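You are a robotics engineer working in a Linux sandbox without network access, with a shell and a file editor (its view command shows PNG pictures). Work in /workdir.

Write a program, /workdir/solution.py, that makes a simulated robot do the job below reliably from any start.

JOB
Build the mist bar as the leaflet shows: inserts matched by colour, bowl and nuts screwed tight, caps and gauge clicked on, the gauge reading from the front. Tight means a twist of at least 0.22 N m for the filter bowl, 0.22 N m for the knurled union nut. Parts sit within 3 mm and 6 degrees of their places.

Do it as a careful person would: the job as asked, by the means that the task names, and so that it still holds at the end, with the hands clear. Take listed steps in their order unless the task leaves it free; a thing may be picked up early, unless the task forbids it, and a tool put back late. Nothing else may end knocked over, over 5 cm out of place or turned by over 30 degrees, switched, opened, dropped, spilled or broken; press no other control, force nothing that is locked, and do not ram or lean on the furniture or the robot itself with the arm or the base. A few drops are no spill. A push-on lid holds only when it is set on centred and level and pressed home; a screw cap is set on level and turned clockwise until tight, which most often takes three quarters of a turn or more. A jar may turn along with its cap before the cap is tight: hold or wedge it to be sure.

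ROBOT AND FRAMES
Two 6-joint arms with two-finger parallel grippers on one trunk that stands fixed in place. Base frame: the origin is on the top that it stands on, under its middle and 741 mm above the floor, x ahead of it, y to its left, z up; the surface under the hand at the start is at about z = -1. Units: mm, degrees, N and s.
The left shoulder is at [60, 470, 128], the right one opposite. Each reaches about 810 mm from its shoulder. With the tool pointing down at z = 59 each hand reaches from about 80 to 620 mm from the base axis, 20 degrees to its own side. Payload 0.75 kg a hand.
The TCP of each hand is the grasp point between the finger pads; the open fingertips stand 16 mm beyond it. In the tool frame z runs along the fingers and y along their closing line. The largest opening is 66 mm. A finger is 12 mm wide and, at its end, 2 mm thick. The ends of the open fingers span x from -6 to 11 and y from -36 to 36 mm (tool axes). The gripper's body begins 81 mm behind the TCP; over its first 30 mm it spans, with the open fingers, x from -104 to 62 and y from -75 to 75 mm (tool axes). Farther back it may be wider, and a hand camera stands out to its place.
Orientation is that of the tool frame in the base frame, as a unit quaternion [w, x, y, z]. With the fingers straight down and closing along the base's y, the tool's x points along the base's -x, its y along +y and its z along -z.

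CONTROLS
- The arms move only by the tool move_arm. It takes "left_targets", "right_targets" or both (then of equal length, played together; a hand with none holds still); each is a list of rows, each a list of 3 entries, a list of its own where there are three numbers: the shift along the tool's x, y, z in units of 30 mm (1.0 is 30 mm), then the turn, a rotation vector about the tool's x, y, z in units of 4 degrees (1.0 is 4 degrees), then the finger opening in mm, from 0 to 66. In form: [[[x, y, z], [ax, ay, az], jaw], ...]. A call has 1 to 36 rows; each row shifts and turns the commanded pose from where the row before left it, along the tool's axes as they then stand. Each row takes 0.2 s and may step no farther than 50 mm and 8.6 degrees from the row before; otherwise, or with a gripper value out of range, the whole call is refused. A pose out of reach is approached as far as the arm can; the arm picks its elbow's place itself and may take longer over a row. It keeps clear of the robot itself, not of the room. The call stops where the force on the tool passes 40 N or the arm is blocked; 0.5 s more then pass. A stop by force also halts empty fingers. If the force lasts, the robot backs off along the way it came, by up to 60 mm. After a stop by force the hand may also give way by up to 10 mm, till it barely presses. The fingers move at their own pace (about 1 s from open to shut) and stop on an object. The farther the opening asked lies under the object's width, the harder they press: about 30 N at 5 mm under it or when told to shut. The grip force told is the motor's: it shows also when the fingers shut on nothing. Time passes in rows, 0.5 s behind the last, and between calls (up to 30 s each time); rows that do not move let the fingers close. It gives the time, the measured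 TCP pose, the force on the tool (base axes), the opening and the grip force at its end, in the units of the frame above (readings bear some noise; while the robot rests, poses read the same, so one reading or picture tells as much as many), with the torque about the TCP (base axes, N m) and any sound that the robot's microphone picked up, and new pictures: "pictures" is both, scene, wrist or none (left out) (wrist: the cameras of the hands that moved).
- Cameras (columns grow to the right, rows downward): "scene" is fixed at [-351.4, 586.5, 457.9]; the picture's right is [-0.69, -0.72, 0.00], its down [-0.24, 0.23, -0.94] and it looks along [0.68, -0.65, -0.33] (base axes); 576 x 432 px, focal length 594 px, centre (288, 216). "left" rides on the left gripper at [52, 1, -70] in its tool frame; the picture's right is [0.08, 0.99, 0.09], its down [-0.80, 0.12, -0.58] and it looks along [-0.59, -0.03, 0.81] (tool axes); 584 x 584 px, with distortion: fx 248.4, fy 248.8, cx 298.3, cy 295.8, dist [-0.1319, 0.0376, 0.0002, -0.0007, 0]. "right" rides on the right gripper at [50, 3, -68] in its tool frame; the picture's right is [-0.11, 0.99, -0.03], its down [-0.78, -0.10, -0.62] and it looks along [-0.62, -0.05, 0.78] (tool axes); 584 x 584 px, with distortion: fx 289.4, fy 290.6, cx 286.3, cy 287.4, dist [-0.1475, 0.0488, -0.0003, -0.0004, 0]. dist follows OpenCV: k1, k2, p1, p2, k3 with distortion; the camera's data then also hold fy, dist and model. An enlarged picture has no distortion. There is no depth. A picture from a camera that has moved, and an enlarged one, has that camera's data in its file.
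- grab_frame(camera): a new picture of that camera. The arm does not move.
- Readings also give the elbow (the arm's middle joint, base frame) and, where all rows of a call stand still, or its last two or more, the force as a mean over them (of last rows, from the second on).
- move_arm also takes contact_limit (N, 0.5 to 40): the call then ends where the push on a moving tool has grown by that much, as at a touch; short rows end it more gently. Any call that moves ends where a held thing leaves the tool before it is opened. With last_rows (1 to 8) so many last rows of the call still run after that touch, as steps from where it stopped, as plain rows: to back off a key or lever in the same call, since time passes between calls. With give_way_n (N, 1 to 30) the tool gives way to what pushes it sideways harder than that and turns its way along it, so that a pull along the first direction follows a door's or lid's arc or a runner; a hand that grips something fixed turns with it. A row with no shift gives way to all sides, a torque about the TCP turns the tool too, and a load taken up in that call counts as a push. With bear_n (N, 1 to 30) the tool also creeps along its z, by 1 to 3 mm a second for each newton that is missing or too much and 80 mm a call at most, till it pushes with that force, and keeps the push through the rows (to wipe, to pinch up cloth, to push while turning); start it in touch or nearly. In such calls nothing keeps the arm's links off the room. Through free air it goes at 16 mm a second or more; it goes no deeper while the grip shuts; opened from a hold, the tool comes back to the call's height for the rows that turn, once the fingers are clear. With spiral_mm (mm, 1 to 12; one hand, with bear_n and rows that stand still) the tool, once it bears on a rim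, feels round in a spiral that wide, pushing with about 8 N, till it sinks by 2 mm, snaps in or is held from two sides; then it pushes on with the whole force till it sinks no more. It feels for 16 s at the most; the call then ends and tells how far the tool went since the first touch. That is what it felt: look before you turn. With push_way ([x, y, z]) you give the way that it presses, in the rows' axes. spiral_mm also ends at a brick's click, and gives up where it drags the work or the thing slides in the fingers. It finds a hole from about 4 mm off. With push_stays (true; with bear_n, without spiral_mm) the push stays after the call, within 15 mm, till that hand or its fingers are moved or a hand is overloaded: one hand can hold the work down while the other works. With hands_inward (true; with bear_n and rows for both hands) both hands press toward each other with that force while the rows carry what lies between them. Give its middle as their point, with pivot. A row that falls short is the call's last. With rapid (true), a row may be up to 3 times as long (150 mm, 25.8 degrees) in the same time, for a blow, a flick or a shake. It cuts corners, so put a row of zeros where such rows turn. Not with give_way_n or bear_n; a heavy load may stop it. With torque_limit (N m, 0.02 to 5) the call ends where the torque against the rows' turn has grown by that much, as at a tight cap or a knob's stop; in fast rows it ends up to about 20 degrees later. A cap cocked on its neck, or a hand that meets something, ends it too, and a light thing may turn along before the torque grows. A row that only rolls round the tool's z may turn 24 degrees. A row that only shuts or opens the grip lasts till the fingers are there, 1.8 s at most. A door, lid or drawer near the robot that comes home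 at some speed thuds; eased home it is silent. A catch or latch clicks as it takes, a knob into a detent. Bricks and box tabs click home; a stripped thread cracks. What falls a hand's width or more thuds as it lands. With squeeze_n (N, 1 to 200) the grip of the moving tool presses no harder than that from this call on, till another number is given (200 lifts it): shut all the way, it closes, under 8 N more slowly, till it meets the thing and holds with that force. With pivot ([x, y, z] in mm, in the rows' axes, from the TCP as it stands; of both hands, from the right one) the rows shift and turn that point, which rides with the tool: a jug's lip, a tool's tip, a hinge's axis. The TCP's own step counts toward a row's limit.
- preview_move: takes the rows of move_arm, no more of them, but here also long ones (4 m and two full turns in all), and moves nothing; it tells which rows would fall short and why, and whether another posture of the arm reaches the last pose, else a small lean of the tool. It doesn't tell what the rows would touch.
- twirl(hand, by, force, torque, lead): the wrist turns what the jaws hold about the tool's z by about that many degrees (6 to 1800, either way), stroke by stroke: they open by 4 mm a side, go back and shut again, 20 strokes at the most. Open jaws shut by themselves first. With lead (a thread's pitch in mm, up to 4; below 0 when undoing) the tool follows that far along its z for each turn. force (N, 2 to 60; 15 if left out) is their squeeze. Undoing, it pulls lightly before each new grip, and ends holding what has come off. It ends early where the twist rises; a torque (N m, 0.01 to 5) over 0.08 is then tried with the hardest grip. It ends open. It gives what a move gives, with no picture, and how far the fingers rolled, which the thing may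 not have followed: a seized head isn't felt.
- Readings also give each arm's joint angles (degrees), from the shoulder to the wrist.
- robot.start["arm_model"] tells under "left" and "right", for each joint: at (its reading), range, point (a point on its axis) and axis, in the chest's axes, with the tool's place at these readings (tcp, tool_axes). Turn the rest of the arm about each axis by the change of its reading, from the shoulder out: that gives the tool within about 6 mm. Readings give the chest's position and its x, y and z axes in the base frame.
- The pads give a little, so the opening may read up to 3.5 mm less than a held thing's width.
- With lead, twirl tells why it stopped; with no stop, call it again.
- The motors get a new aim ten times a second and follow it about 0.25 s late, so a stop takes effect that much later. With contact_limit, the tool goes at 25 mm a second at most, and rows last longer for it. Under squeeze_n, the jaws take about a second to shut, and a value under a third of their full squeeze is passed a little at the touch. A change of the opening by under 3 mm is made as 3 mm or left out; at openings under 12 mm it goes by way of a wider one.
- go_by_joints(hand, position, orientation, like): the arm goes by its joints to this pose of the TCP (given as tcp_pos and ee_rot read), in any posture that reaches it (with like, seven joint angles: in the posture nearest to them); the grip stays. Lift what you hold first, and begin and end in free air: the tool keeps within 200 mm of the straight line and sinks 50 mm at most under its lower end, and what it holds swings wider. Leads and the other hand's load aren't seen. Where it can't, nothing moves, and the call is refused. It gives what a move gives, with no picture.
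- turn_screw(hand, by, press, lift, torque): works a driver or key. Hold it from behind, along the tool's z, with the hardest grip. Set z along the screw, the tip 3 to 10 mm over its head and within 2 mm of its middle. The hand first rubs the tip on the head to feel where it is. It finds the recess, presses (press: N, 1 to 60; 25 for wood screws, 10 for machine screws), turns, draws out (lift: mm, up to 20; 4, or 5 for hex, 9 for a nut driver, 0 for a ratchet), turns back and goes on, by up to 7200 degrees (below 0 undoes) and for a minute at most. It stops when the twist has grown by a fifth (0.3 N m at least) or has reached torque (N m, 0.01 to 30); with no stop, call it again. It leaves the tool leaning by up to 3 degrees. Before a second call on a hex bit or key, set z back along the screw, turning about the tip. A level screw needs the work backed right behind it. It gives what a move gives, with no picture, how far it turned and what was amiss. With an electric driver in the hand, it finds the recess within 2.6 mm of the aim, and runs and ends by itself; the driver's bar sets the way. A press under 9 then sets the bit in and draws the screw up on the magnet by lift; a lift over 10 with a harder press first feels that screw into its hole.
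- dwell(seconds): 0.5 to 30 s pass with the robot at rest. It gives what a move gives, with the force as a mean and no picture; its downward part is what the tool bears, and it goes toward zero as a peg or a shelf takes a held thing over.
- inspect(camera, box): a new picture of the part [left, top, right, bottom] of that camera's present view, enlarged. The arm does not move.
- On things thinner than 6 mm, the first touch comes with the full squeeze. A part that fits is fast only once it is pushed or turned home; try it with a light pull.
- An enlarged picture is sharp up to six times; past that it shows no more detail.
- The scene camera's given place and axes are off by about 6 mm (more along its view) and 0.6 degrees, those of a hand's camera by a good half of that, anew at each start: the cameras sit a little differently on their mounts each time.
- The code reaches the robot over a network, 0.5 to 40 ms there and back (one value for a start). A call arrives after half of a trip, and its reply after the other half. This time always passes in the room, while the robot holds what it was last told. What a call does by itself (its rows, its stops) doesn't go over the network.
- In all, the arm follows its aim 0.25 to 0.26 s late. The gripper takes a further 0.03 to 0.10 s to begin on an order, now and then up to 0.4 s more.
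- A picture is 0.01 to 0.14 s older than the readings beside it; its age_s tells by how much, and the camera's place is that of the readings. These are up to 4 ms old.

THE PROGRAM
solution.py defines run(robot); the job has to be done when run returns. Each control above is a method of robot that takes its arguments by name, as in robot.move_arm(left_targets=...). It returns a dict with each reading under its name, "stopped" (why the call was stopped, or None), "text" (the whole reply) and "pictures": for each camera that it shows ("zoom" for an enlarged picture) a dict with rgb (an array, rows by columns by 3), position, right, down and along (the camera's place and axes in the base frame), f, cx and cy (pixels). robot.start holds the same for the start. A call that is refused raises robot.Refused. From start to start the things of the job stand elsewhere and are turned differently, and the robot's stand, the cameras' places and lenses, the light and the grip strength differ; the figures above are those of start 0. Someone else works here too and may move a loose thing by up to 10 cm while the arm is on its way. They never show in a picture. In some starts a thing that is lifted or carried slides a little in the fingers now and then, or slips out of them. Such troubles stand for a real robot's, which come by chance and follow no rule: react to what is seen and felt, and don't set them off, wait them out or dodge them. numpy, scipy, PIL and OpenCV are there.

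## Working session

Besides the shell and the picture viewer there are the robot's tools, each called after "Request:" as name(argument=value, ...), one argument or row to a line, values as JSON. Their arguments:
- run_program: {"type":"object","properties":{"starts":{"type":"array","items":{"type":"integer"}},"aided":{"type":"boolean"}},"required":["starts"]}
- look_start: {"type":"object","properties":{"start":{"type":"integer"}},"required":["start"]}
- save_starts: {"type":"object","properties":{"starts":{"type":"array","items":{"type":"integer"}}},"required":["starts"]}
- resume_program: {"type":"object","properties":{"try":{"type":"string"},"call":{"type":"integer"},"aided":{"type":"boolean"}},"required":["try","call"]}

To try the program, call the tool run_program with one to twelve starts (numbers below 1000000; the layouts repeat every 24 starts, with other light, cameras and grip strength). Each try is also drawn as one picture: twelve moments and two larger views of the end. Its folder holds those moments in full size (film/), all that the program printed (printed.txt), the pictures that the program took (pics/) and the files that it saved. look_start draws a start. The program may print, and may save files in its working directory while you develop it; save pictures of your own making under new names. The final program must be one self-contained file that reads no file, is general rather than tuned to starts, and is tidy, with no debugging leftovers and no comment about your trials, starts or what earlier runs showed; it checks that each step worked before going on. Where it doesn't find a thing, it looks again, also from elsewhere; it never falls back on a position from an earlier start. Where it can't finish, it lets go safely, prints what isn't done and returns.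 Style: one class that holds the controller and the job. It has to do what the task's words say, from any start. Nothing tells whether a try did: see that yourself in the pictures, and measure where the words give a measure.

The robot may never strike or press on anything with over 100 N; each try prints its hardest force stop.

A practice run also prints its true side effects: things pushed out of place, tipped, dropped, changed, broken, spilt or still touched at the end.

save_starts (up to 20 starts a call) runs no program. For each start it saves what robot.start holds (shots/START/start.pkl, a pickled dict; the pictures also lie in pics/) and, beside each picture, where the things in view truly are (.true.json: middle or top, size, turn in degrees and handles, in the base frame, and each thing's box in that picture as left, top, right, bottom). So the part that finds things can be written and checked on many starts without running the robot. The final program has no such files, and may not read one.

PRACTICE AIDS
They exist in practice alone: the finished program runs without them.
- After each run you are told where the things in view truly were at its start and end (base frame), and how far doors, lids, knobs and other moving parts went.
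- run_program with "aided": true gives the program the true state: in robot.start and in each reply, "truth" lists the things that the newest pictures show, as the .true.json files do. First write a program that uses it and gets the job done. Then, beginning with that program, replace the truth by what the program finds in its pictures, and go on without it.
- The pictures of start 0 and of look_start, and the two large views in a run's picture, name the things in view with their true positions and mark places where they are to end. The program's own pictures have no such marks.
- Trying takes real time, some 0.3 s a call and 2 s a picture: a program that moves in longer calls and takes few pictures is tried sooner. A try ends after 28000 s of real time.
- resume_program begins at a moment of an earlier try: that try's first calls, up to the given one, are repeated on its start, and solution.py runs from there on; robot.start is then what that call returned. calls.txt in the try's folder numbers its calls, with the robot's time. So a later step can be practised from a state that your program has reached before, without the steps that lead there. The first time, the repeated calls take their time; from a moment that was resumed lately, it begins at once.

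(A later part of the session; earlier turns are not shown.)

```bash
cd /workdir && cat src/10_math* src/20_shape* src/30_motion*
```

```text
def unit(v):
    v = np.asarray(v, float)
    return v / (np.linalg.norm(v, axis=-1, keepdims=True) + 1e-12)


def turn(vector):
    """Rotation matrix of a rotation vector."""
    return cv2.Rodrigues(np.asarray(vector, float))[0]


def turn_of(matrix):
    """Rotation vector of a rotation matrix."""
    return Rotation.from_matrix(matrix[:3, :3]).as_rotvec()


def about_z(angle):
    c, s = np.cos(angle), np.sin(angle)
    return np.array([[c, -s, 0], [s, c, 0], [0, 0, 1]])


def about_y(angle):
    c, s = np.cos(angle), np.sin(angle)
    return np.array([[c, 0, s], [0, 1, 0], [-s, 0, c]])


def frame(rotation=np.eye(3), origin=(0, 0, 0)):
    pose = np.eye(4)
    pose[:3, :3], pose[:3, 3] = rotation, origin
    return pose


def inverse(pose):
    return frame(pose[:3, :3].T, -pose[:3, :3].T @ pose[:3, 3])


def carried(pose, points):
    """Points given in a frame, expressed in that frame's parent."""
    return np.asarray(points, float) @ pose[:3, :3].T + pose[:3, 3]


def shifted(pose, shift):
    return frame(pose[:3, :3], pose[:3, 3] + shift)


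def angle_between(a, b):
    return np.arccos(np.clip(np.dot(unit(a), unit(b)), -1, 1))


def wrapped(angle):
    return (angle + np.pi) % (2 * np.pi) - np.pi


def arm_chain(shoulder, q):
    """Tool pose, and a point on and the direction of each joint's axis."""
    waist = about_z(q[0])
    elbow = shoulder + waist @ about_y(q[1] + ELBOW_CRANK)[:, 2] * UPPER_ARM
    forearm = waist @ about_y(q[1] + q[2]) @ about_z(q[3])
    wrist = elbow + forearm[:, 2] * FOREARM
    tool = forearm @ about_y(q[4]) @ about_z(q[5])
    points = np.array([shoulder, shoulder, elbow, wrist, wrist, wrist])
    axes = np.array([UP, waist[:, 1], waist[:, 1], forearm[:, 2], forearm[:, 1], tool[:, 2]])
    return frame(tool, wrist + tool[:, 2] * WRIST_TO_TCP), points, axes


def arm_jacobian(shoulder, q, point):
    _, points, axes = arm_chain(shoulder, q)
    return np.vstack([np.cross(axes, point - points).T, axes.T])


def arm_joints(shoulder, pose):
    """Elbow-up joint angles for a tool pose; a pose out of reach gives a straight elbow."""
    x, y, z = pose[:3, 3] - pose[:3, 2] * WRIST_TO_TCP - shoulder
    cosine = (x * x + y * y + z * z - UPPER_ARM ** 2 - FOREARM ** 2) / (2 * UPPER_ARM * FOREARM)
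    bend = np.arccos(min(1.0, max(-1.0, cosine)))
    upper = np.arctan2(np.hypot(x, y), z) - np.arctan2(FOREARM * np.sin(bend), UPPER_ARM + FOREARM * np.cos(bend))
    waist = np.arctan2(y, x)
    wrist = (about_z(waist) @ about_y(upper + bend)).T @ pose[:3, :3]
    return np.array([waist, upper - ELBOW_CRANK, bend + ELBOW_CRANK, np.arctan2(wrist[1, 2], wrist[0, 2]),
                     np.arccos(min(1.0, max(-1.0, wrist[2, 2]))), np.arctan2(wrist[2, 1], -wrist[2, 0])])


def project(view, points):
    """Pixel places of points in a view."""
    local = (np.asarray(points, float) - view.pose[:3, 3]) @ view.pose[:3, :3]
    return local[..., :2] / np.maximum(local[..., 2:], 1.0) * view.focal + view.centre


def rays(view, pixels):
    """Unit directions of the rays through pixels."""
    flat = (np.asarray(pixels, float) - view.centre) / view.focal
    return unit(np.concatenate([flat, np.ones_like(flat[..., :1])], -1)) @ view.pose[:3, :3].T


def on_level(view, pixels, height):
    """Where the rays through pixels meet a level plane."""
    ray = rays(view, pixels)
    return view.pose[:3, 3] + ray * (height - view.pose[2, 3]) / np.minimum(ray[..., 2:], -0.02)


def crossing(origins, directions):
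    """The point nearest to several rays."""
    across = np.eye(3) - directions[:, :, None] * directions[:, None, :]
    return np.linalg.solve(across.sum(0) + 1e-9 * np.eye(3), np.einsum("nij,nj->i", across, origins))


def freedoms(shift, twist=(0, 0, 0), growth=0.0, axes=np.eye(3)):
    """Rows for a fit, from the expected shifts along and turns about some axes."""
    sizes = np.r_[shift, twist, growth]
    return np.diag(sizes)[sizes > 0] @ block_diag(axes[:3, :3].T, axes[:3, :3].T, 1)


@lru_cache(None)
def distance_map(kind):
    """Signed distance from a shape's surface, by height (from -20) and radius, eight cells to the mm."""
    solid = np.zeros((960, 400), np.uint8)
    cv2.fillPoly(solid, [((np.array(SHAPES[kind]) + (0, 20)) * 8).round().astype(np.int32)], 1)
    return (cv2.distanceTransform(1 - solid, cv2.DIST_L2, 5) - cv2.distanceTransform(solid, cv2.DIST_L2, 5)) / 8


def circle(radius, height, angles):
    return np.stack(np.broadcast_arrays(radius * np.cos(angles), radius * np.sin(angles), height), -1)


def box_corners(low, high):
    return np.array(list(product(*zip(low, high))), float)


def box_surface(low, high, spacing):
    marks = [np.linspace(a, b, int((b - a) / spacing) + 2) for a, b in zip(low, high)]
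    points = np.stack(np.meshgrid(*marks), -1).reshape(-1, 3)
    return points[((points == low) | (points == high)).any(1)]


def lathe(profile, spacing):
    """Points on the surface that a profile of radii and heights sweeps."""
    corners = np.array(profile, float)
    marks = np.vstack([np.linspace(a, b, int(np.linalg.norm(b - a) / spacing) + 2)[1:]
                       for a, b in zip(corners[:-1], corners[1:])])
    return np.vstack([circle(r, z, np.linspace(0, 2 * np.pi, int(6.3 * r / spacing) + 2)[1:]) for r, z in marks])


@lru_cache(None)
def skin(kind):
    return lathe(SHAPES[kind] + SHAPES[kind][:1], 4.5)


def finger_corners(jaw, side):
    """The corners of each section of a finger, in the tool frame."""
    return np.array([[(x, side * (jaw / 2 + y), z) for x in (back - 0.5, front + 0.5) for y in (inner, outer)]
                     for z, back, front, inner, outer in FINGER])


def tone_of(tone, rgb):
    """How well, from 0 to 1, each pixel of a plan shows a tone. White, yellow and dark count against the surroundings."""
    red, green, blue = cv2.split(rgb.astype(np.float32))

    def standing_out(values, size):
        return cv2.morphologyEx(cv2.blur(values, (2, 2)), cv2.MORPH_TOPHAT, np.ones((size, size), np.uint8))

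    measure, low, high = {
        "red": (lambda: (red - green - 0.6 * np.abs(green - blue)) / (red + 40), 0.13, 0.3),
        "green": (lambda: (green - np.maximum(red, blue)) / (green + 40), 0.06, 0.22),
        "blue": (lambda: (np.minimum(blue, 2 * green) - red) / (blue + 40), 0.17, 0.36),
        "pale": (lambda: red, 125, 170),
        "white": (lambda: standing_out(np.log(np.minimum(blue, 1.2 * red) + 20), 21), 0.25, 0.65),
        "yellow": (lambda: standing_out(np.minimum(red, green) - blue - np.maximum(0, red - green), 13), 10, 50),
        "dark": (lambda: standing_out(-np.log(np.maximum(np.maximum(red, green), blue) + 20), 21), 0.1, 0.8),
    }[tone]
    return np.clip((measure() - low) / (high - low), 0, 1)


def stencil(kind, scale, tilt, yaw):
    """A filter that answers to a part's shape on the plan: its inside less the band around it."""
    radii, heights = np.array(SHAPES[kind]).T * scale
    x, y = np.meshgrid(*[np.arange(-22, 23) * CELL] * 2)
    if abs(np.cos(tilt)) > 0.5:
        outside = np.hypot(x, y) - radii.max()
        if radii.min() > 0:
            outside = np.maximum(outside, radii.min() - 1 - np.hypot(x, y))
        inside = outside < 0
    else:
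        along, across = x * np.cos(yaw) + y * np.sin(yaw), y * np.cos(yaw) - x * np.sin(yaw)
        outside = np.maximum(np.abs(along) - heights.max() / 2, np.abs(across) - 0.9 * radii.max())
        inside = (outside < 0) & (np.abs(along) >= (21 * scale if kind == "screen" else 0))
    band = (outside > 2) & (outside < 10)
    return (inside / inside.sum() - 0.8 * band / band.sum()).astype(np.float32)


def peaks(values, count, least):
    """Rows and columns of the highest local peaks."""
    rows, columns = np.nonzero((values >= cv2.dilate(values, np.ones((13, 13)))) & (values > least))
    order = np.argsort(-values[rows, columns])[:count]
    return list(zip(rows[order], columns[order]))


class MistBarBuilder:
    """The controller of the two arms and the job that it does."""

    def __init__(self, robot):
        self.robot = robot
        self.reading = robot.start
        self.arms = {hand: self.describe_arm(hand) for hand in HANDS}
        self.survey_views = []
        self.matches = {}
        self.landmarks = np.zeros((0, 3))
        self.table = 0.0
        self.scale = 1.0
        self.necks, self.boards, self.fixtures = [], [], []
        self.parts = [Record(kind=kind, tone=tone, pose=None, neck=None) for kind in TONES for tone in TONES[kind]]
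        self.misses = []
        self.in_reach = np.ones(PLAN_SIZE[::-1], bool)
        self.dice = np.random.default_rng(0).standard_normal((2000, 7))

    # ------------------------------------------------------------------ arms

    def describe_arm(self, hand):
        start = self.robot.start
        model, picture = start["arm_model"][hand], start["pictures"][hand]
        mirror = np.sign(model["axis"][0][2])
        shoulder = np.round(np.add(model["point"][1], start["chest position"]))
        arm = Record(name=hand, shoulder=shoulder, side=np.sign(shoulder[1]), lens=picture, jaw=66.0, load=None,
                     grip=None, signs=np.array([mirror, 1, 1, mirror, 1, mirror]),
                     terms=np.zeros(len(CALIBRATION_SPREAD)))
        arm.aim = self.joints(arm)
        arm.mount = inverse(arm_chain(shoulder, arm.aim)[0]) @ self.picture_pose(picture)
        return arm

    def other(self, arm):
        return self.arms["left" if arm.name == "right" else "right"]

    def joints(self, arm):
        """The motors' angles, made finer than they are read with the help of the read tool pose."""
        q = np.array(self.reading[arm.name + "_joint angles"])[JOINTS] * DEG * arm.signs
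        rotation = Rotation.from_quat(np.roll(self.reading[arm.name + "_ee_rot"], -1)).as_matrix()
        pose = arm_chain(arm.shoulder, q)[0]
        error = np.r_[self.reading[arm.name + "_tcp_pos"] - pose[:3, 3], turn_of(rotation @ pose[:3, :3].T)]
        weight = np.array([1 / 70] * 3 + [1] * 3)
        jacobian = arm_jacobian(arm.shoulder, q, pose[:3, 3]) * weight[:, None]
        return q + np.linalg.solve(jacobian.T @ jacobian + np.eye(6), jacobian.T @ (error * weight))

    @staticmethod
    def joint_error(arm, q):
        """How far the links stand from the motors' angles: fixed offsets and sag under their weight."""
        pose, points, axes = arm_chain(arm.shoulder, q)
        reach = pose[:3, 3] - 110 * pose[:3, 2] - points[1:5]
        lever = (axes[1:5, 0] * reach[:, 1] - axes[1:5, 1] * reach[:, 0]) / 300
        return arm.terms[:6] + np.r_[0, arm.terms[6:10] * lever, 0]

    def tool_at(self, arm, q):
        """The true tool pose at these motor angles."""
        return arm_chain(arm.shoulder, q + self.joint_error(arm, q))[0]

    def tool(self, arm):
        return self.tool_at(arm, self.joints(arm))

    def camera_at(self, arm, q):
        return self.tool_at(arm, q) @ arm.mount @ frame(turn(arm.terms[13:]), arm.terms[10:13])

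    def motors_for(self, arm, pose):
        """Motor angles that truly bring the tool to a pose."""
        q = arm_joints(arm.shoulder, pose)
        return q - self.joint_error(arm, q - arm.terms[:6])

    @staticmethod
    def in_range(q, margin=0.0):
        return bool(np.all(q > JOINT_LOW + margin) and np.all(q < JOINT_HIGH - margin))

    def opening(self, arm):
        return self.reading[arm.name + "_opening"]

    def push_on(self, arm):
        """The upward force on the tool."""
        return self.reading[arm.name + "_force"][2]

    def call(self, control, **arguments):
        reply = getattr(self.robot, control)(**arguments)
        if "clock" in reply:
            self.reading = reply
        return reply

    def play(self, arm, aims, **options):
        """Send motor angles as rows. Returns why the move was stopped, or None."""
        for first in range(0, len(aims), 36):
            rows, last = [], arm_chain(arm.shoulder, arm.aim)[0]
            for q in aims[first:first + 36]:
                pose = arm_chain(arm.shoulder, q)[0]
                step, last, arm.aim = inverse(last) @ pose, pose, q
                rows.append([(step[:3, 3] / 30).round(6).tolist(), (turn_of(step) / (4 * DEG)).round(6).tolist(),
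                             float(arm.jaw)])
            reply = self.call("move_arm", **{arm.name + "_targets": rows}, **options)
            if reply["stopped"]:
                self.forget_aim(arm)
                if arm.load and ("left the tool" in reply["stopped"] or "nothing" in reply["stopped"]):
                    self.lose_load(arm)
                return reply["stopped"]
        return None

    def forget_aim(self, arm):
        """After a move that the robot ended or steered itself, its aim is about where it stands."""
        arm.aim = self.joints(arm)

    def correct_aim(self, arm):
        """In free air each joint rests within its friction band of the aim, which keeps the aim's estimate true."""
        q = self.joints(arm)
        arm.aim = np.clip(arm.aim, q - FRICTION_BAND, q + FRICTION_BAND)

    def paced(self, arm, corners, speed):
        """Motor angles, one set a row, along a path in joint space, eased in and out."""
        corners = np.array(corners)
        cost = [0.0]
        for a, b in zip(corners[:-1], corners[1:]):
            middle = (a + b) / 2
            rate = arm_jacobian(arm.shoulder, middle, arm_chain(arm.shoulder, middle)[0][:3, 3]) @ (b - a)
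            cost.append(cost[-1] + max(np.linalg.norm(rate[:3]) / speed, np.linalg.norm(rate[3:]) / (7 * DEG),
                                       np.abs(b - a).max() / (10 * DEG), 1e-6))
        steps = np.r_[0.4, np.ones(max(0, int(np.ceil(cost[-1] - 1.3)))), 0.6, 0.3] if cost[-1] > 0.4 else np.ones(1)
        marks = np.cumsum(steps) / steps.sum() * cost[-1]
        return list(np.array([np.interp(marks, cost, column) for column in corners.T]).T)

    def swing(self, arm, goals, speed=40.0):
        """Move along straight lines in joint space through these motor angles."""
        corners = [arm.aim]
        for goal in goals:
            count = int(np.abs(goal - corners[-1]).max() / (3 * DEG)) + 2
            corners += list(np.linspace(corners[-1], goal, count)[1:])
        stopped = self.play(arm, self.paced(arm, corners, speed) + [goals[-1]])
        self.correct_aim(arm)
        return stopped

    def follow(self, arm, path, **options):
        """Move through motor angles, each joint's aim leading by as much as its friction holds it back."""
        last = self.joints(arm)
        lead, aims = arm.aim - last, []
        for q in path:
            lead = np.clip(lead + DRAG * (q - last) / (0.08 * DEG), np.minimum(lead, -DRAG), np.maximum(lead, DRAG))
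            aims.append(q + lead)
            last = q
        return self.play(arm, aims, **options)

    def line(self, arm, start, goal, step):
        """Motor angles along a straight line of the tool, with shorter steps at its end."""
        shift, twist = goal[:3, 3] - start[:3, 3], turn_of(goal[:3, :3] @ start[:3, :3].T)
        count = int(max(np.linalg.norm(shift) / step, np.linalg.norm(twist) / (5 * DEG)))
        marks = np.cumsum(np.r_[np.ones(count), 0.7, 0.4, 0.2])
        return [self.motors_for(arm, frame(turn(twist * part) @ start[:3, :3], start[:3, 3] + shift * part))
                for part in marks / marks[-1]]

    def glide(self, arm, goal, step=15.0, **options):
        return self.follow(arm, self.line(arm, self.tool(arm), goal, step), **options)

    def settle(self, arm, goal, point=(0, 0, 0), across=0.6, along=1.5, tries=10):
        """Nudge the joints till a point that rides with the tool is where the goal pose has it."""
        tolerance = np.array([across, across, along] + [1.2 * DEG] * 3)
        for _ in range(tries):
            self.correct_aim(arm)
            q, pose = self.joints(arm), self.tool(arm)
            error = np.r_[carried(goal, point) - carried(pose, point), turn_of(goal[:3, :3] @ pose[:3, :3].T)] / tolerance
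            if max(np.hypot(*error[:2]), *np.abs(error[2:])) < 1:
                return True
            if self.push_on(arm) > 22:
                break
            slope = arm_jacobian(arm.shoulder, q, carried(pose, point)) / tolerance[:, None] * DEG
            self.follow(arm, [q + np.linalg.solve(slope.T @ slope + 0.2 * np.eye(6), slope.T @ error) * DEG])
        return False

    def set_jaw(self, arm, opening, **options):
        arm.jaw = float(np.clip(opening, 0, 66))
        return self.play(arm, [arm.aim] * 3, **options)

    @staticmethod
    def outlook(arm, bearing, radius, roll, lean, sway, height=TRAVEL_HEIGHT):
        """A tool pose over the bench, given as in SURVEY."""
        heading = about_z(-arm.side * bearing * DEG)
        rotation = heading @ about_y(np.pi - lean * DEG) @ turn([sway * DEG, 0, 0]) @ about_z(-arm.side * roll * DEG)
        return frame(rotation, np.r_[arm.shoulder[:2], height] + heading[:, 0] * radius)

    # ------------------------------------------------------------------ pictures

    @staticmethod
    def picture_pose(picture):
        axes = np.array([picture["right"], picture["down"], picture["along"]]).T
        return frame(Rotation.from_matrix(axes).as_matrix(), picture["position"])

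    def snap(self, arm, points=None):
        """An enlarged picture of a hand's camera that holds these points, or of all ahead of the fingers."""
        lens = arm.lens
        size = np.array(lens["rgb"].shape[1::-1])
        low, high = np.array([-0.85, -1.3]), np.array([0.85, 0.4])
        if points is not None:
            flat = project(Record(pose=self.camera_at(arm, self.joints(arm)), focal=1.0, centre=0.0), points)
            low, high = np.clip(flat.min(0), -1.6, 1.6), np.clip(flat.max(0), -1.6, 1.6)
        corners = np.array(list(product(*zip(low, high))))
        square = (corners ** 2).sum(1, keepdims=True)
        pixels = corners * (1 + lens["dist"][0] * square + lens["dist"][1] * square ** 2) * lens["f"]
        pixels += [lens["cx"], lens["cy"]]
        first = np.clip(pixels.min(0), 0, size - 60)
        box = np.r_[first, np.clip(pixels.max(0), first + 60, size)]
        picture = self.call("inspect", camera=arm.name, box=[int(v) for v in box])["pictures"]["zoom"]
        q = arm_joints(arm.shoulder, self.picture_pose(picture) @ inverse(arm.mount))
        return Record(arm=arm, q=q, pose=self.camera_at(arm, q), tool=self.tool_at(arm, q), jaw=self.opening(arm),
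                      rgb=np.ascontiguousarray(picture["rgb"], np.uint8), focal=float(picture["f"]),
                      centre=np.array([picture["cx"], picture["cy"]]) - 0.5, held=[])
```

```bash
cd /workdir && cat src/50_outline* src/60_search*
```

```text
    # ------------------------------------------------------------------ outlines

    def distance_to(self, thing, points):
        local = (points - thing.pose[:3, 3]) @ thing.pose[:3, :3] * (8 / self.scale)
        row = np.clip(local[..., 2] + 160.5, 0, 959).astype(int)
        column = np.minimum(np.hypot(local[..., 0], local[..., 1]) + 0.5, 399).astype(int)
        return distance_map(thing.kind)[row, column] * self.scale

    def creases(self, thing, eye):
        """Points on a thing's rims and on its silhouette from an eye, and the directions of these lines."""
        profile = np.array(SHAPES[thing.kind]) * self.scale
        x, y, z = carried(inverse(thing.pose), eye)
        points, tangents = [], []
        for (r0, z0), (r1, z1) in zip(profile, np.roll(profile, -1, 0)):
            if r0 > 0:
                angles = np.linspace(0, 2 * np.pi, int(8 + 2.5 * r0), endpoint=False)
                points.append(circle(r0, z0, angles))
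                tangents.append(circle(1, 0, angles + np.pi / 2))
            cosine = (r0 + (r1 - r0) * (z - z0) / (z1 - z0)) / (np.hypot(x, y) + 1e-6) if z1 > z0 + 1.5 else 1
            for side in (-1, 1) if abs(cosine) < 1 else ():
                low, high = circle(np.r_[r0, r1], np.r_[z0, z1], np.arctan2(y, x) + side * np.arccos(cosine))
                points.append(np.linspace(low, high, int(3 + (z1 - z0) / 2))[1:-1])
                tangents.append(np.tile(unit(high - low), (len(points[-1]), 1)))
        return carried(thing.pose, np.vstack(points)), np.vstack(tangents) @ thing.pose[:3, :3].T

    def free_mask(self, view):
        """The part of a view that the hand's own fingers leave free."""
        if not hasattr(view, "free"):
            view.free = np.zeros(view.rgb.shape[:2], np.uint8)
            view.free[3:-3, 3:-3] = 1
            for side in (-1, 1):
                pixels = project(view, carried(view.tool, finger_corners(view.jaw, side)))
                pixels = pixels.clip(-9999, 9999).astype(np.int32)
                for k in range(len(FINGER) - 1):
                    cv2.fillConvexPoly(view.free, cv2.convexHull(pixels[k:k + 2].reshape(-1, 2)), 0)
        return view.free

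    def in_sight(self, view, points, things=()):
        """Which points a view shows, with the fingers and these things in the way."""
        free = self.free_mask(view)
        column, row = np.clip(project(view, points).round(), 0, np.array(free.shape[::-1]) - 1).astype(int).T
        seen = free[row, column] > 0
        if len(things):
            near = points[seen, None]
            probes = near + unit(view.pose[:3, 3] - near) * (0.6 + np.arange(24)[:, None] ** 1.5 * 0.7)
            seen[seen] = np.min([self.distance_to(thing, probes).min(1) for thing in things], 0) > -0.2
        return seen

    def edge_scans(self, view, points, tangents, reach):
        """The edge strength across a line at each point, and how many cells it moves as the point moves a mm."""
        pixels = project(view, points)
        along = unit(project(view, points + 0.1 * tangents) - pixels)
        across = along[:, ::-1] * (1, -1)
        cell = max(0.3, reach / SCAN * view.focal / np.linalg.norm(points.mean(0) - view.pose[:3, 3]))
        blur = max(0.8, 0.8 * cell)
        scan = pixels[:, None] + across[:, None] * np.arange(-SCAN, SCAN + 1)[:, None] * cell
        step = max(1.5, 1.5 * blur)
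        (left, top), (right, bottom) = np.maximum([scan.min((0, 1)) - 4 * step, scan.max((0, 1)) + 4 * step], 0).astype(int)
        image = cv2.GaussianBlur(np.sqrt(view.rgb[top:bottom, left:right].astype(np.float32) + 8), (0, 0), blur)
        scan -= left, top

        def tone(ahead, aside):
            where = (scan + (ahead * across + aside * along)[:, None] * step).astype(np.float32)
            return cv2.remap(image, where, None, cv2.INTER_LINEAR, borderMode=cv2.BORDER_REPLICATE)

        a, b, c, d = tone(1, 1.5), tone(1, -1.5), tone(-1, 1.5), tone(-1, -1.5)
        change = np.maximum(0, np.linalg.norm(a + b - c - d, axis=2) - 0.7 * np.linalg.norm(a - b + c - d, axis=2)) / 2
        peak = cv2.dilate(change, np.ones((1, 2 * int(2.5 * step / cell) + 1)))
        strength = change ** 2 / (peak + 0.4) ** 2
        strength[:, [0, -1]] = strength.mean()
        slope = [((project(view, points + 0.1 * axis) - pixels) * across).sum(1) for axis in np.eye(3)]
        return strength, np.array(slope).T * 10 / cell

    def best_change(self, strength, slope):
        """The change, in units of its expected size, that lays most points on edges; and the score there."""
        rows = np.arange(len(strength)) * strength.shape[1]
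        flat = strength.ravel()
        slope = slope.astype(np.float32)
        size = slope.shape[1]

        def scores(changes):
            place = np.clip(changes.astype(np.float32) @ slope.T + SCAN, 0, 2 * SCAN - 0.01)
            cell = place.astype(int)
            low = flat[cell + rows]
            return (low + (flat[cell + rows + 1] - low) * (place - cell)).mean(1) - 0.004 * (changes ** 2).sum(1)

        best = np.zeros((1, size))
        for width, count, keep in ((0.4, 1500, 12), (0.15, 600, 6), (0.07, 300, 3), (0.04, 200, 1), (0.02, 150, 1),
                                   (0.01, 100, 1), (0.004, 100, 1)):
            spread = np.linalg.cholesky(np.linalg.inv(slope.T @ slope / len(slope) / SCAN ** 2 + np.eye(size) / 9))
            changes = np.vstack([best, best[np.arange(count) % len(best)] + self.dice[:count, :size] @ spread.T * width])
            best = changes[np.argsort(-scores(changes))[:keep]]
        return best[0], float(scores(best)[0])

    def fit(self, things, views, freedom, reaches=(6.0, 2.0), hiding=()):
        """Move things as one body till their outlines lie on the views' edges. Returns how well they do.

        Each row of freedom is a shift, a turn about the first thing's middle and a growth, at its expected size.
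        """
        score = 0.0
        for reach in reaches:
            middle = self.middle(things[0])
            strengths, slopes = [], []
            for view in views:
                points, tangents = map(np.vstack, zip(*[self.creases(thing, view.pose[:3, 3]) for thing in things]))
                seen = self.in_sight(view, points, [*things, *hiding, *view.held])
                if seen.sum() >= 12:
                    strength, slope = self.edge_scans(view, points[seen], tangents[seen], reach)
                    lever = points[seen] - middle
                    strengths.append(strength)
                    slopes.append(np.c_[slope, np.cross(lever, slope), (lever * slope).sum(1)] @ freedom.T)
            if not strengths:
                return 0.0
            stride = 1 + sum(map(len, slopes)) // 500
            change, score = self.best_change(np.vstack(strengths)[::stride], np.vstack(slopes)[::stride])
            change = change @ freedom
            rotation, growth = turn(change[3:6]), 1 + change[6]
            for thing in things:
                origin = middle + change[:3] + rotation @ (thing.pose[:3, 3] - middle) * growth
                thing.pose = frame(rotation @ thing.pose[:3, :3], origin)
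            self.scale *= growth
        return score

    def height(self, thing):
        return max(z for _, z in SHAPES[thing.kind]) * self.scale

    def radius(self, thing):
        return max(r for r, _ in SHAPES[thing.kind]) * self.scale

    def middle(self, thing):
        return carried(thing.pose, UP * self.height(thing) / 2)

    # ------------------------------------------------------------------ finding things

    def on_plan(self, view, image):
        """A view's image laid out on the plan of the bench."""
        lens = np.array([[view.focal, 0, view.centre[0]], [0, view.focal, view.centre[1]], [0, 0, 1]])
        grid = np.array([[CELL, 0, PLAN_CORNER[0]], [0, CELL, PLAN_CORNER[1]], [0, 0, self.table], [0, 0, 1]])
        return cv2.warpPerspective(image, lens @ inverse(view.pose)[:3] @ grid, PLAN_SIZE, None,
                                   cv2.WARP_INVERSE_MAP | cv2.INTER_LINEAR, cv2.BORDER_REPLICATE)

    def lay_out(self, views):
        """Put views on the plan, leaving out the fingers, the far room and the known fixtures."""
        for view in views:
            rows, columns = view.rgb.shape[:2]
            steep = rays(view, np.dstack(np.meshgrid(np.linspace(0, columns, 60), np.linspace(0, rows, 60))))[..., 2]
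            view.open = self.free_mask(view) * (cv2.resize(steep, (columns, rows)) < -0.45)
            for points in self.fixtures:
                points = points[carried(inverse(view.pose), points)[:, 2] > 20]
                if len(points):
                    cv2.fillConvexPoly(view.open, cv2.convexHull(project(view, points).astype(np.int32)), 0)
            blur = 0.4 * CELL * view.focal / (view.pose[2, 3] - self.table)
            view.plan = self.on_plan(view, cv2.GaussianBlur(view.rgb, (0, 0), blur))
            view.covers, view.tones = self.on_plan(view, view.open * 255), {}

    def tone_map(self, views, tone, height, unseen=0.0):
        """For each cell at a height over the bench, how far the views agree that it has a tone."""
        total = np.zeros(PLAN_SIZE[::-1] + (2,), np.float32) + np.float32([90 * unseen, 90])
        for view in views:
            if tone not in view.tones:
                view.tones[tone] = np.dstack([tone_of(tone, view.plan) * view.covers, view.covers]).astype(np.uint8)
            part = height / (view.pose[2, 3] - self.table)
            lift = np.c_[np.eye(2) * (1 - part), (view.pose[:2, 3] - PLAN_CORNER) / CELL * part]
            weight = np.float32(view.focal / (view.pose[2, 3] - self.table)) ** 2
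            total += cv2.warpAffine(view.tones[tone], lift, PLAN_SIZE) * weight
        return total[..., 0] / total[..., 1]

    def cell_place(self, row, column, height=0.0):
        return np.r_[PLAN_CORNER + CELL * np.array([column, row]), self.table + height]

    def best_views(self, views, place, count=4):
        """The views that show a place largest."""
        def worth(view):
            pixels = project(view, place + box_corners([-8] * 3, [8] * 3)).round()
            column, row = np.clip(pixels, 0, np.array(view.open.shape[::-1]) - 1).astype(int).T
            return (view.open[row, column].mean() - 0.7) * view.focal / np.linalg.norm(view.pose[:3, 3] - place)
        return sorted([view for view in views if worth(view) > 0], key=worth, reverse=True)[:count]

    def find_bar(self, views):
        """Find the row of three coloured rings, and from it the bar's pose and the size of the kit."""
        rings = []
        for tone in TONES["insert"]:
            answer = cv2.filter2D(self.tone_map(views, tone, 47), -1, stencil("nut", 1.07, 0, 0))
            rings.append([(tone, self.cell_place(*cell)) for cell in peaks(answer, 5, 0.1)])
        best = 0.3
        for trio in product(*rings):
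            for (first, a), (second, b), (third, c) in permutations(trio):
                self.scale = np.linalg.norm(c - a) / (NECKS[4][1] - NECKS[2][1])
                if abs(self.scale - 1) > 0.15 or np.linalg.norm((a + c) / 2 - b) > 7:
                    continue
                heading = about_z(np.arctan2(*(c - a)[1::-1]))
                necks = [Record(kind=kind, tone=tone, parts=[],
                                pose=frame(heading, b + heading[:, 0] * (x - NECKS[3][1]) * self.scale))
                         for (kind, x), tone in zip(NECKS, (None, None, first, second, third))]
                score = self.fit(necks[2:] + necks[:2], views, freedoms((3, 3, 3), (0, 0, 0.02), 0.02), (8, 3, 1.5))
                if score > best:
                    best, self.necks, scale = score, necks, self.scale
        self.scale = scale if self.necks else 1.0
        return bool(self.necks)

    def find_rectangle(self, pale, sizes, yaws, place, distance):
        """The pose and size of the rectangle, within some distance of a place, that stands out most on a map."""
        best, cell, half = Record(score=-np.inf), 4.0, 180
        offsets = (np.arange(2 * half) - half) * cell
        far = np.hypot(*np.meshgrid(offsets, offsets)) > distance
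        for yaw in yaws:
            axes = about_z(yaw)[:2, :2]
            sampling = np.c_[axes * cell, place[:2] - PLAN_CORNER - axes.sum(1) * half * cell] / CELL
            turned = cv2.warpAffine(pale, sampling, (2 * half, 2 * half), flags=cv2.WARP_INVERSE_MAP | cv2.INTER_LINEAR)
            for size in sizes:
                cells = (np.array(size) / cell / 2).astype(int) * 2 + 1
                inner, outer = (cv2.boxFilter(turned, -1, tuple(cells + extra), normalize=False) for extra in (0, 8))
                answer = inner / cells.prod() - (outer - inner) / ((cells + 8).prod() - cells.prod()) - far
                row, column = np.unravel_index(answer.argmax(), answer.shape)
                if answer[row, column] > best.score:
                    middle = np.r_[place[:2] + axes @ offsets[[column, row]], self.table]
                    best = Record(score=answer[row, column], pose=frame(about_z(yaw), middle), size=np.array(size))
        return best

    def find_furniture(self, views):
        """Find the leaflet's stand behind the bar and the two boards, and note all that stands fixed."""
        pale = self.tone_map(views, "pale", 6, unseen=0.5)
        bar = self.necks[2].pose
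        yaws = np.arctan2(bar[1, 0], bar[0, 0]) + np.arange(-30, 31, 1.5) * DEG
        sizes = [(width, 0.46 * width) for width in range(364, 490, 16)]
        stand = self.find_rectangle(pale, sizes, yaws, carried(bar, (0, 330, 0)), 200)
        width, depth = stand.size
        ridge = (0.365 * width - depth / 2, min(0.64 * width, 295))
        section = np.vstack([np.linspace((side * (depth / 2 + 4), 0), ridge, 24) for side in (-1, 1)])
        tent = [(x, y, z) for x in np.linspace(-1, 1, 32) * (width / 2 + 5) for y, z in section]
        self.fixtures = [carried(stand.pose, tent)]
        self.fixtures += [carried(self.necks[0].pose, box_surface(*box, 4) * self.scale) for box in BAR_BOXES]
        self.fixtures += [lathe(ARM_BASE, 10) + arm.shoulder * (1, 1, 0) for arm in self.arms.values()]
        mast = lathe([(22, 110), (26, 500)], 10)
        self.fixtures += [lathe(MAST_BASE, 6), mast - np.outer(mast[:, 2] - 110, (MAST_LEAN, 0, 0))]
        cells = PLAN_CORNER + CELL * np.dstack(np.meshgrid(*map(np.arange, PLAN_SIZE)))
        self.in_reach = np.any([np.linalg.norm(cells - arm.shoulder[:2], axis=2) < 730 for arm in self.arms.values()], 0)
        self.in_reach &= np.linalg.norm(cells - bar[:2, 3], axis=2) < 640
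        for size in BOARD_SIZES:
            board = self.find_rectangle(pale, [np.array(size) * self.scale], np.arange(0, 180, 2) * DEG, bar[:3, 3], 560)
            board.corners = carried(board.pose, box_corners(np.r_[-board.size / 2, 0], np.r_[board.size / 2, 0]))
            cells = (board.corners[:, :2] - PLAN_CORNER) / CELL
            cv2.fillConvexPoly(pale, cv2.convexHull(cells.astype(np.int32)), 0)
            self.boards.append(board)

    def floor(self, points, margin=3.0):
        """The height of the bench, or of a board on it, under points."""
        on_board = [(np.abs(carried(inverse(board.pose), points)[..., :2]) < board.size / 2 + margin).all(-1)
                    for board in self.boards]
        return self.table + np.any(on_board, 0) * BOARD_TOP * self.scale

    def resting(self, kind, tone, tilt, yaw, place):
        """A part that rests with its middle over a place."""
        thing = Record(kind=kind, tone=tone, pose=frame(about_z(yaw) @ about_y(tilt)))
        radii, heights = np.array(SHAPES[kind]).T * self.scale
        lowest = (heights * np.cos(tilt) - radii * np.sin(tilt)).min()
        thing.pose[:3, 3] = place - self.middle(thing) * (1, 1, 0) - UP * lowest
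        return thing

    def guesses(self, views, kind, tone, tilt, count):
        """Parts at the places where the views agree on the right tone in the right shape."""
        lying = 0 < tilt < np.pi
        level = self.middle(self.resting(kind, tone, tilt, 0, np.zeros(3)))[2] if tilt else TELLTALE[kind] * self.scale
        choices, answers = [], []
        for support in np.array([0, BOARD_TOP, HOLDER_TOP][:3 if kind in ("seal", "gauge") else 2]) * self.scale:
            tones = self.tone_map(views, tone, support + level)
            for yaw in np.arange(0, np.pi, np.pi / 10) if lying else [0]:
                choices.append((support, yaw))
                answers.append(cv2.filter2D(tones, -1, stencil(kind, self.scale, tilt, yaw)))
        answers = np.array(answers) * self.in_reach
        for row, column in peaks(answers.max(0), count, 0.08):
            order = np.argsort(-answers[:, row, column])
            support, yaw = choices[order[0]]
            turns = 1 if not lying else 2 if kind in ("riser", "screen") else 8
            for extra in np.arange(turns) * 2 * np.pi / turns:
                guess = self.resting(kind, tone, tilt, yaw + extra, self.cell_place(row, column, support))
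                guess.likeness = answers[order[0], row, column]
                yield guess

    def overlap(self, a, b):
        """Whether two things claim the same room."""
        for one, another in ((a, b), (b, a)):
            x, y, z = carried(inverse(one.pose), carried(another.pose, np.outer([.1, .3, .5, .7, .9], UP) * self.height(another))).T
            if np.any((np.hypot(x, y) < self.radius(one) + 0.4 * self.radius(another)) & (z > -3) & (z < self.height(one) + 3)):
                return True
        return False

    def placed(self, but=None):
        """The necks, and the parts that rest at a known place."""
        held = [arm.load for arm in self.arms.values()] + [but]
        return self.necks + [part for part in self.parts
                             if part.pose is not None and not any(part is other for other in held)]

    @staticmethod
    def resting_freedom(part, shift, yaw):
        """How a resting part's pose may be off: one that lies may also be turned."""
        x, y, z = part.pose[:3, 2]
        return freedoms(shift, (0, 0.6 * yaw, yaw) if abs(z) < 0.9 else (0, 0, 0), axes=about_z(np.arctan2(y, x)))

    def weigh(self, views, guess):
        """Fit a guess to the views and note how much it is worth."""
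        best = self.best_views(views, self.middle(guess))
        score = self.fit([guess], best, self.resting_freedom(guess, (4, 4, 4), 0.2), (8, 4, 2))
        doubts = sum(np.linalg.norm(self.middle(guess) - place) < 15 for kind, place in self.misses if kind == guess.kind)
        guess.worth = score + 0.3 * guess.likeness - 0.08 * (doubts + (len(best) < 2)) - 0.04 * (guess.pose[2, 2] < 0.9)
        guess.views = best
        return guess

    def confirm(self, guess):
        """Whether a closer picture bears a doubtful guess out."""
        arm = self.point_at(self.middle(guess), 150, 0, 0)
        view = self.look(arm, [guess], 10)
        self.fit([guess], [view] + guess.views[:2], self.resting_freedom(guess, (3, 3, 3), 0.1), (6, 3))
        return self.fit([guess], [view], self.resting_freedom(guess, (1, 1, 1), 0.03), (3, 1.5), self.neighbours(guess)) > 0.36

    def take_stock(self, views):
        """Look in these views for the parts whose place isn't known: first for standing ones, then in any pose."""
        def missing():
            return {(part.kind, part.tone): part for part in self.parts if part.pose is None}

        def vacant(guess):
            return not any(self.overlap(guess, thing) for thing in self.placed())

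        found, looks = [], 10
        for tilts in (slice(1), slice(1, None)):
            found += [self.weigh(views, guess) for kind, tone in missing() for tilt in RESTS[kind][tilts]
                      for guess in self.guesses(views, kind, tone, tilt * DEG, 5 if tilt else 20 if kind == "cap" else 8)
                      if vacant(guess)]
            for guess in sorted(found, key=lambda guess: -guess.worth):
                part = missing().get((guess.kind, guess.tone))
                if part and vacant(guess) and guess.worth > (0.3 if tilts.start and looks else 0.58):
                    looks -= guess.worth <= 0.58
                    if guess.worth > 0.58 or self.confirm(guess):
                        part.pose = guess.pose

    def point_at(self, place, distance, lean, sway):
        """Point the nearer hand at a place, from this distance or from as much farther as keeps it clear."""
        arm = min(self.arms.values(), key=lambda arm: np.linalg.norm(arm.shoulder - place))
        x, y, _ = place - arm.shoulder
        lean += np.interp(np.hypot(x, y), (150, 450, 650), (-14, 0, 24))
        rotation = self.outlook(arm, -arm.side * np.arctan2(y, x) / DEG, 0, 0, lean, sway)[:3, :3]
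        poses = [frame(rotation, place - rotation @ (10 - 0.15 * back, 0, back)) for back in np.arange(distance, 480, 40)]
        arm.jaw, obstacles = 66.0, self.obstacles()
        clear = (pose for pose in poses if self.clearance(arm, self.reachable(arm, pose), arm.jaw, obstacles) > 20)
        self.travel(arm, next(clear, poses[-1]))
        return arm

    def look_around(self, place, span):
        """Views of a patch of the bench from three sides."""
        rim = place + circle(span, 20, np.arange(12) * np.pi / 6)
        views = [self.snap(self.point_at(place, 1.8 * span, *slant), rim) for slant in ((0, 20), (18, 0), (0, -20))]
        self.lay_out(views)
        return views

    def survey(self):
        """Picture the bench from above, calibrate the arms and find the bar, the furniture and the parts."""
        for arm in self.arms.values():
            self.swing(arm, [self.reachable(arm, self.raised(self.tool(arm), TRAVEL_HEIGHT)), self.parking(arm)])
        for change in np.array([(0, 0, 0, 0, 0), (8, -25, 30, 3, 0), (-7, -45, -30, 5, 0)]):
            for arm in self.arms.values():
                arm.jaw = 0.0
                for outlook in SURVEY + change:
                    self.swing(arm, [self.reachable(arm, self.outlook(arm, *outlook))])
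                    self.survey_views.append(self.snap(arm))
                self.swing(arm, [self.parking(arm)])
            if self.calibrate() < 1.0:
                levels = self.landmarks[:, 2]
                self.table = float(np.median(levels[np.abs(levels + 4) < 12]))
                self.lay_out(self.survey_views)
                if self.find_bar(self.survey_views):
                    break
        else:
            raise RuntimeError("the bar isn't found")
        self.find_furniture(self.survey_views)
        self.lay_out(self.survey_views)
        views = list(self.survey_views)
        for board in self.boards[::-1]:
            views += self.look_around(board.pose[:3, 3], 135)
        self.take_stock(views)

    def search(self, kind):
        """Look for missing parts of a kind: around where one was seen last, then all over the bench."""
        def missing():
            return any(part.kind == kind and part.pose is None for part in self.parts)

        last = [place * (1, 1, 0) for missed, place in self.misses if missed == kind][-1:]
        ring = [place + offset for place in last for offset in circle(170, 0, np.arange(4) * np.pi / 2)]
        bench = [carried(self.necks[2].pose, (x, y, 0)) for x in (0, 220, 440, -220, -440) for y in (-130, 110)]
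        for place, span in [(place, 135) for place in last] + [(place, 170) for place in ring + bench]:
            if missing():
                self.take_stock(self.look_around(place, span))
        if missing():
            raise RuntimeError(f"a {kind} isn't found")
```

```bash
cd /workdir && cat src/70_plan*
```

```text
    # ------------------------------------------------------------------ keeping clear

    def obstacles(self, but=None):
        """Points on all that stands on the bench."""
        return np.vstack(self.fixtures + [carried(thing.pose, skin(thing.kind) * self.scale) for thing in self.placed(but)])

    def clearance(self, arm, q, jaw, obstacles, loaded=False):
        """How far the hand, the forearm and perhaps the load keep from obstacles and the bench, beyond a margin."""
        tool, joints, _ = arm_chain(arm.shoulder, q + self.joint_error(arm, q))
        local = (obstacles - tool[:3, 3]) @ tool[:3, :3]
        body = local[(local[:, 2] < -30) & (np.abs(local[:, 1]) < 120)]
        near = local[(local[:, 2] < 110) & (np.abs(local[:, 0]) < 80) & (np.abs(local[:, 1]) < 100)]
        gaps = [np.maximum(low - body, body - high).max(1) - 5 for low, high in HAND_BOXES]
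        x, y, z = near[:, 0], np.abs(near[:, 1]) - jaw / 2, near[:, 2]
        levels, *faces = np.array(FINGER[::-1]).T
        back, front, inner, outer = (np.interp(z, levels, face) for face in faces)
        gaps.append(np.max([back - x, x - front, inner - y, y - outer, z - 16, -80 - z], 0) - 2.5)
        high = obstacles[obstacles[:, 2] > min(joints[2:4, 2]) - 90] - joints[2]
        forearm = unit(joints[3] - joints[2])
        gaps.append(np.linalg.norm(high - np.outer(np.clip(high @ forearm, 0, FOREARM), forearm), axis=1) - 45)
        for corners, margin in ((finger_corners(jaw, 1), 0), (finger_corners(jaw, -1), 0), (HAND_CORNERS, 6)):
            corners = carried(tool, corners.reshape(-1, 3))
            gaps.append(corners[:, 2] - self.floor(corners) - margin)
        if loaded and arm.load:
            x, y, z = carried(inverse(arm.grip), near).T
            gaps.append(np.max([np.hypot(x, y) - self.radius(arm.load), -z, z - self.height(arm.load)], 0) - 2.5)
        return np.concatenate(gaps + [[30.0]]).min()

    @staticmethod
    def raised(pose, height):
        return shifted(pose, UP * max(0.0, height - pose[2, 3]))

    def reachable(self, arm, pose):
        """Motor angles for a pose, drawn in toward the shoulder and leaned as far as the arm needs."""
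        inward = unit((arm.shoulder - pose[:3, 3]) * (1, 1, 0))
        for drawn in range(0, 400, 8):
            q = self.motors_for(arm, shifted(pose, inward * drawn))
            if q[2] > JOINT_LOW[2]:
                break
        return np.clip(q, JOINT_LOW, JOINT_HIGH)

    def parking(self, arm):
        return self.reachable(arm, self.outlook(arm, 0, 260, 0, 0, 0))

    def route_room(self, arm, route, obstacles):
        """The least room along a route, where more is asked the farther the tool is from both of its ends."""
        corners = [arm.aim] + route
        path = np.vstack([np.linspace(a, b, int(np.abs((b - a) * (1, 1, 1, 1, 1, 0.3)).max() / (2.5 * DEG)) + 2)
                          for a, b in zip(corners[:-1], corners[1:])])
        places = np.array([arm_chain(arm.shoulder, q)[0][:3, 3] for q in path])
        asked = np.clip(0.3 * np.linalg.norm(places[:, None] - places[[0, -1]], axis=2).min(1), 0, 22)
        jaw = max(self.opening(arm), arm.jaw)
        room = np.array([self.clearance(arm, q, jaw, obstacles, loaded=True) for q in path]) - asked
        return room.min() - min(room[0], room[-1], 6)

    def route_to(self, arm, end):
        """Swing to motor angles by the lowest route that keeps clear."""
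        obstacles, best = self.obstacles(), (-np.inf, None)
        ends = self.tool(arm), self.tool_at(arm, end)
        for height in (0, 150, 195, 240, 290, 350, 400):
            route = [self.reachable(arm, self.raised(pose, height)) for pose in ends if pose[2, 3] < height] + [end]
            room = self.route_room(arm, route, obstacles)
            if room > best[0] + 0.5:
                best = room, route
            if room > -1:
                break
        stopped = self.swing(arm, best[1])
        if stopped:
            raise RuntimeError(stopped)

    def park(self, arm):
        if np.abs(self.joints(arm) - self.parking(arm)).max() > 8 * DEG:
            self.route_to(arm, self.parking(arm))

    def travel(self, arm, goal):
        """Bring one hand to a pose, or as near as it gets, with the other one out of the way."""
        self.park(self.other(arm))
        self.route_to(arm, self.reachable(arm, goal))

    # ------------------------------------------------------------------ choosing grips

    def width(self, part):
        return HANDLING[part.kind].width * self.scale

    def grip_on(self, part, tilt, spin, offset=3.0):
        """A part's pose in the tool frame, with the hand tilted against its axis and spun about it."""
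        how, rotation = HANDLING[part.kind], about_y(np.pi + tilt * DEG)
        depth = 8 if part.kind == "bowl" else 12 if abs(tilt) < 30 else 13.5
        origin = (offset, 0, depth) - rotation @ (0, how.aside, how.pinch) * self.scale
        return frame(rotation @ about_z(-spin), origin)

    @staticmethod
    def backed(tool, distance):
        """A tool pose drawn back upward, square to the fingers' closing line."""
        return shifted(tool, unit(UP - tool[:3, 1] * tool[2, 1]) * distance)

    def awkwardness(self, arm, tool, jaw, rise, obstacles):
        """A cost for coming down to a tool pose from some way above it: for little room, and for joints near their ends."""
        if tool[2, 2] > -0.45 or abs(tool[2, 1]) > 0.55:
            return np.inf
        ends = [self.motors_for(arm, self.backed(tool, back)) for back in (0, rise)]
        slack = min(np.minimum(q - JOINT_LOW, JOINT_HIGH - q).min() for q in ends) / DEG
        room = np.inf
        for q in np.linspace(*ends, int(rise / 30) + 2) if slack > 0 else ():
            room = min(room, self.clearance(arm, q, jaw, obstacles))
            if room < -1.5:
                break
        if slack <= 0 or room < -1.5:
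            return np.inf
        return (np.interp(room, (-1.5, 0, 2, 10), (25, 6, 2, 0)) + np.interp(slack, (0, 5, 20), (8, 3, 0))
                + 15 * abs(tool[2, 1]) + abs(ends[0][3]) + 0.2 * abs(ends[0][5]))

    def spin_costs(self, arm, part, pose, tilt, rise, offset=3.0):
        """The awkwardness of holding a part at a pose, for each of the spins."""
        obstacles = self.obstacles(but=part)
        obstacles = obstacles[np.linalg.norm(obstacles[:, :2] - pose[:2, 3], axis=1) < 130 + 1.3 * obstacles[:, 2] + abs(tilt)]
        tools = [pose @ inverse(self.grip_on(part, tilt, spin, offset)) for spin in SPINS]
        return np.array([self.awkwardness(arm, tool, self.width(part) + 8, rise, obstacles) for tool in tools])

    def seat_of(self, part, neck):
        """A part's pose when it has been set on its neck."""
        return neck.pose @ frame(about_z(NEEDLE), UP * HANDLING[part.kind].seat * self.scale)

    def free_spots(self, part):
        """Bare places on the bench where a part can be set down: in easy reach of either arm, and of both."""
        obstacles, shoulders = self.obstacles(but=part), np.array([arm.shoulder[:2] for arm in self.arms.values()])
        spots = np.array(list(product(np.arange(-100, 620, 12.0), np.arange(-480, 481, 12.0), [self.table])))
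        bench = Delaunay(np.vstack([obstacles[obstacles[:, 2] < 5], *[board.corners for board in self.boards]])[:, :2])
        spots = spots[(bench.find_simplex(spots[:, :2]) >= 0) & (self.floor(spots, self.radius(part) + 20) <= self.table)]
        room = cKDTree(obstacles[:, :2]).query(spots[:, :2])[0] - self.radius(part)
        costs = np.interp(room, (10, 25, 70), (500, 40, 0)) + 0.04 * np.linalg.norm(spots - part.pose[:3, 3], axis=1)
        strain = np.interp(np.linalg.norm(spots[:, None, :2] - shoulders, axis=2), (150, 330, 450, 560, 900),
                           (60, 0, 0, 25, 400))
        chosen = []
        for reach in 2 * [*strain.T, strain.sum(1)]:
            chosen.append(spots[np.argmin(costs + reach)])
            costs += 30 * (np.linalg.norm(spots - chosen[-1], axis=1) < 70)
        return chosen

    def cheapest_move(self, part, poses, tilts, rise):
        """The first move on the cheapest way of a part from the first of these poses to the last, by way of the others."""
        rises = [30] * (len(poses) - 1) + [rise]
        costs, moves = np.full((len(poses), len(poses)), np.inf), {}
        for arm, tilt in product(self.arms.values(), tilts):
            spins = [self.spin_costs(arm, part, pose, tilt, up) for pose, up in zip(poses, rises)
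                     if pose is not poses[-1] or tilt in FITTING_TILTS]
            for (i, take), (j, give) in permutations(enumerate(spins), 2):
                a, b = [(take + give).argmin()] * 2 if part.kind == "gauge" else (take.argmin(), give.argmin())
                cost = 25 + take[a] + give[b] + 0.4 * min(abs(tilt), 25)
                if cost < costs[i, j]:
                    costs[i, j] = cost
                    moves[i, j] = Record(arm=arm, grip=self.grip_on(part, tilt, SPINS[a]), last=j == len(poses) - 1,
                                         goal=poses[j] @ frame(about_z(SPINS[b] - SPINS[a])))
        totals, onward = dijkstra(np.where(np.isfinite(costs), costs, 0).T.copy(), indices=len(poses) - 1,
                                  return_predecessors=True)
        return totals[0], moves.get((0, onward[0]))

    def plan_move(self, part, neck):
        """The next move of a part toward its neck: straight there if a hand can, else to a better pose on the bench."""
        how, seat = HANDLING[part.kind], self.seat_of(part, neck)
        if part.kind == "seal":
            seat = shifted(seat, UP * (SEAL_RELEASE - how.seat) * self.scale)
        rise = neck.pose[2, 3] + how.meets[0] * self.scale + 14 - seat[2, 3]
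        for tilts, enough in (([0], 36), (FITTING_TILTS, 56)):
            cost, move = self.cheapest_move(part, [part.pose, seat], tilts, rise)
            if cost < enough:
                return move
        spots = self.free_spots(part)
        standing = [self.resting(part.kind, part.tone, 0, 2.0 * k, spot) for k, spot in enumerate(spots)]
        lying = [self.resting(part.kind, part.tone, tilt * DEG, np.arctan2(*(arm.shoulder - spot)[1::-1]) + yaw, spot)
                 for tilt in RESTS[part.kind][1:2] for arm, spot in zip(self.arms.values(), spots) for yaw in (2.2, np.pi, -2.2)]
        upright = part.pose[2, 2] > 0.95
        for rests, tilts, enough in ((standing, FITTING_TILTS + ([] if upright else TURNING_TILTS[:6]), 95),
                                     (standing + lying, FITTING_TILTS + TURNING_TILTS, np.inf)):
            cost, move = self.cheapest_move(part, [part.pose] + [rest.pose for rest in rests] + [seat], tilts, rise)
            if cost < enough:
                return move
        raise RuntimeError(f"no hand can take the {part.kind} where it is")

    def plan_strokes(self, part, present):
        """The arm, the tilt, and the first and last spin of the longest clockwise stroke that keeps clear."""
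        best = Record(worth=0)
        for tilt, arm in product(FITTING_TILTS, (present, self.other(present))):
            if best.worth > 17 - 0.7 * abs(tilt):
                break
            costs = self.spin_costs(arm, part, part.pose, tilt, 20, offset=0)
            rolls = [self.motors_for(arm, part.pose @ inverse(self.grip_on(part, tilt, spin, 0)))[5] for spin in SPINS]
            for first, length in product(range(len(SPINS)), range(3, 25)):
                run = first - np.arange(length + 1)
                worth = (min(length, 9) + 0.3 * length + 10) - 0.7 * abs(tilt) - costs[run].max()
                if worth > best.worth and np.abs(np.diff(np.take(rolls, run))).max() < 1:
                    best = Record(worth=worth, arm=arm, tilt=tilt, spins=SPINS[first] - np.array([0, length * SPINS[1]]))
        if not best.worth:
            raise RuntimeError(f"no hand has room to turn the {part.kind}")
        return best.arm, best.tilt, best.spins
```

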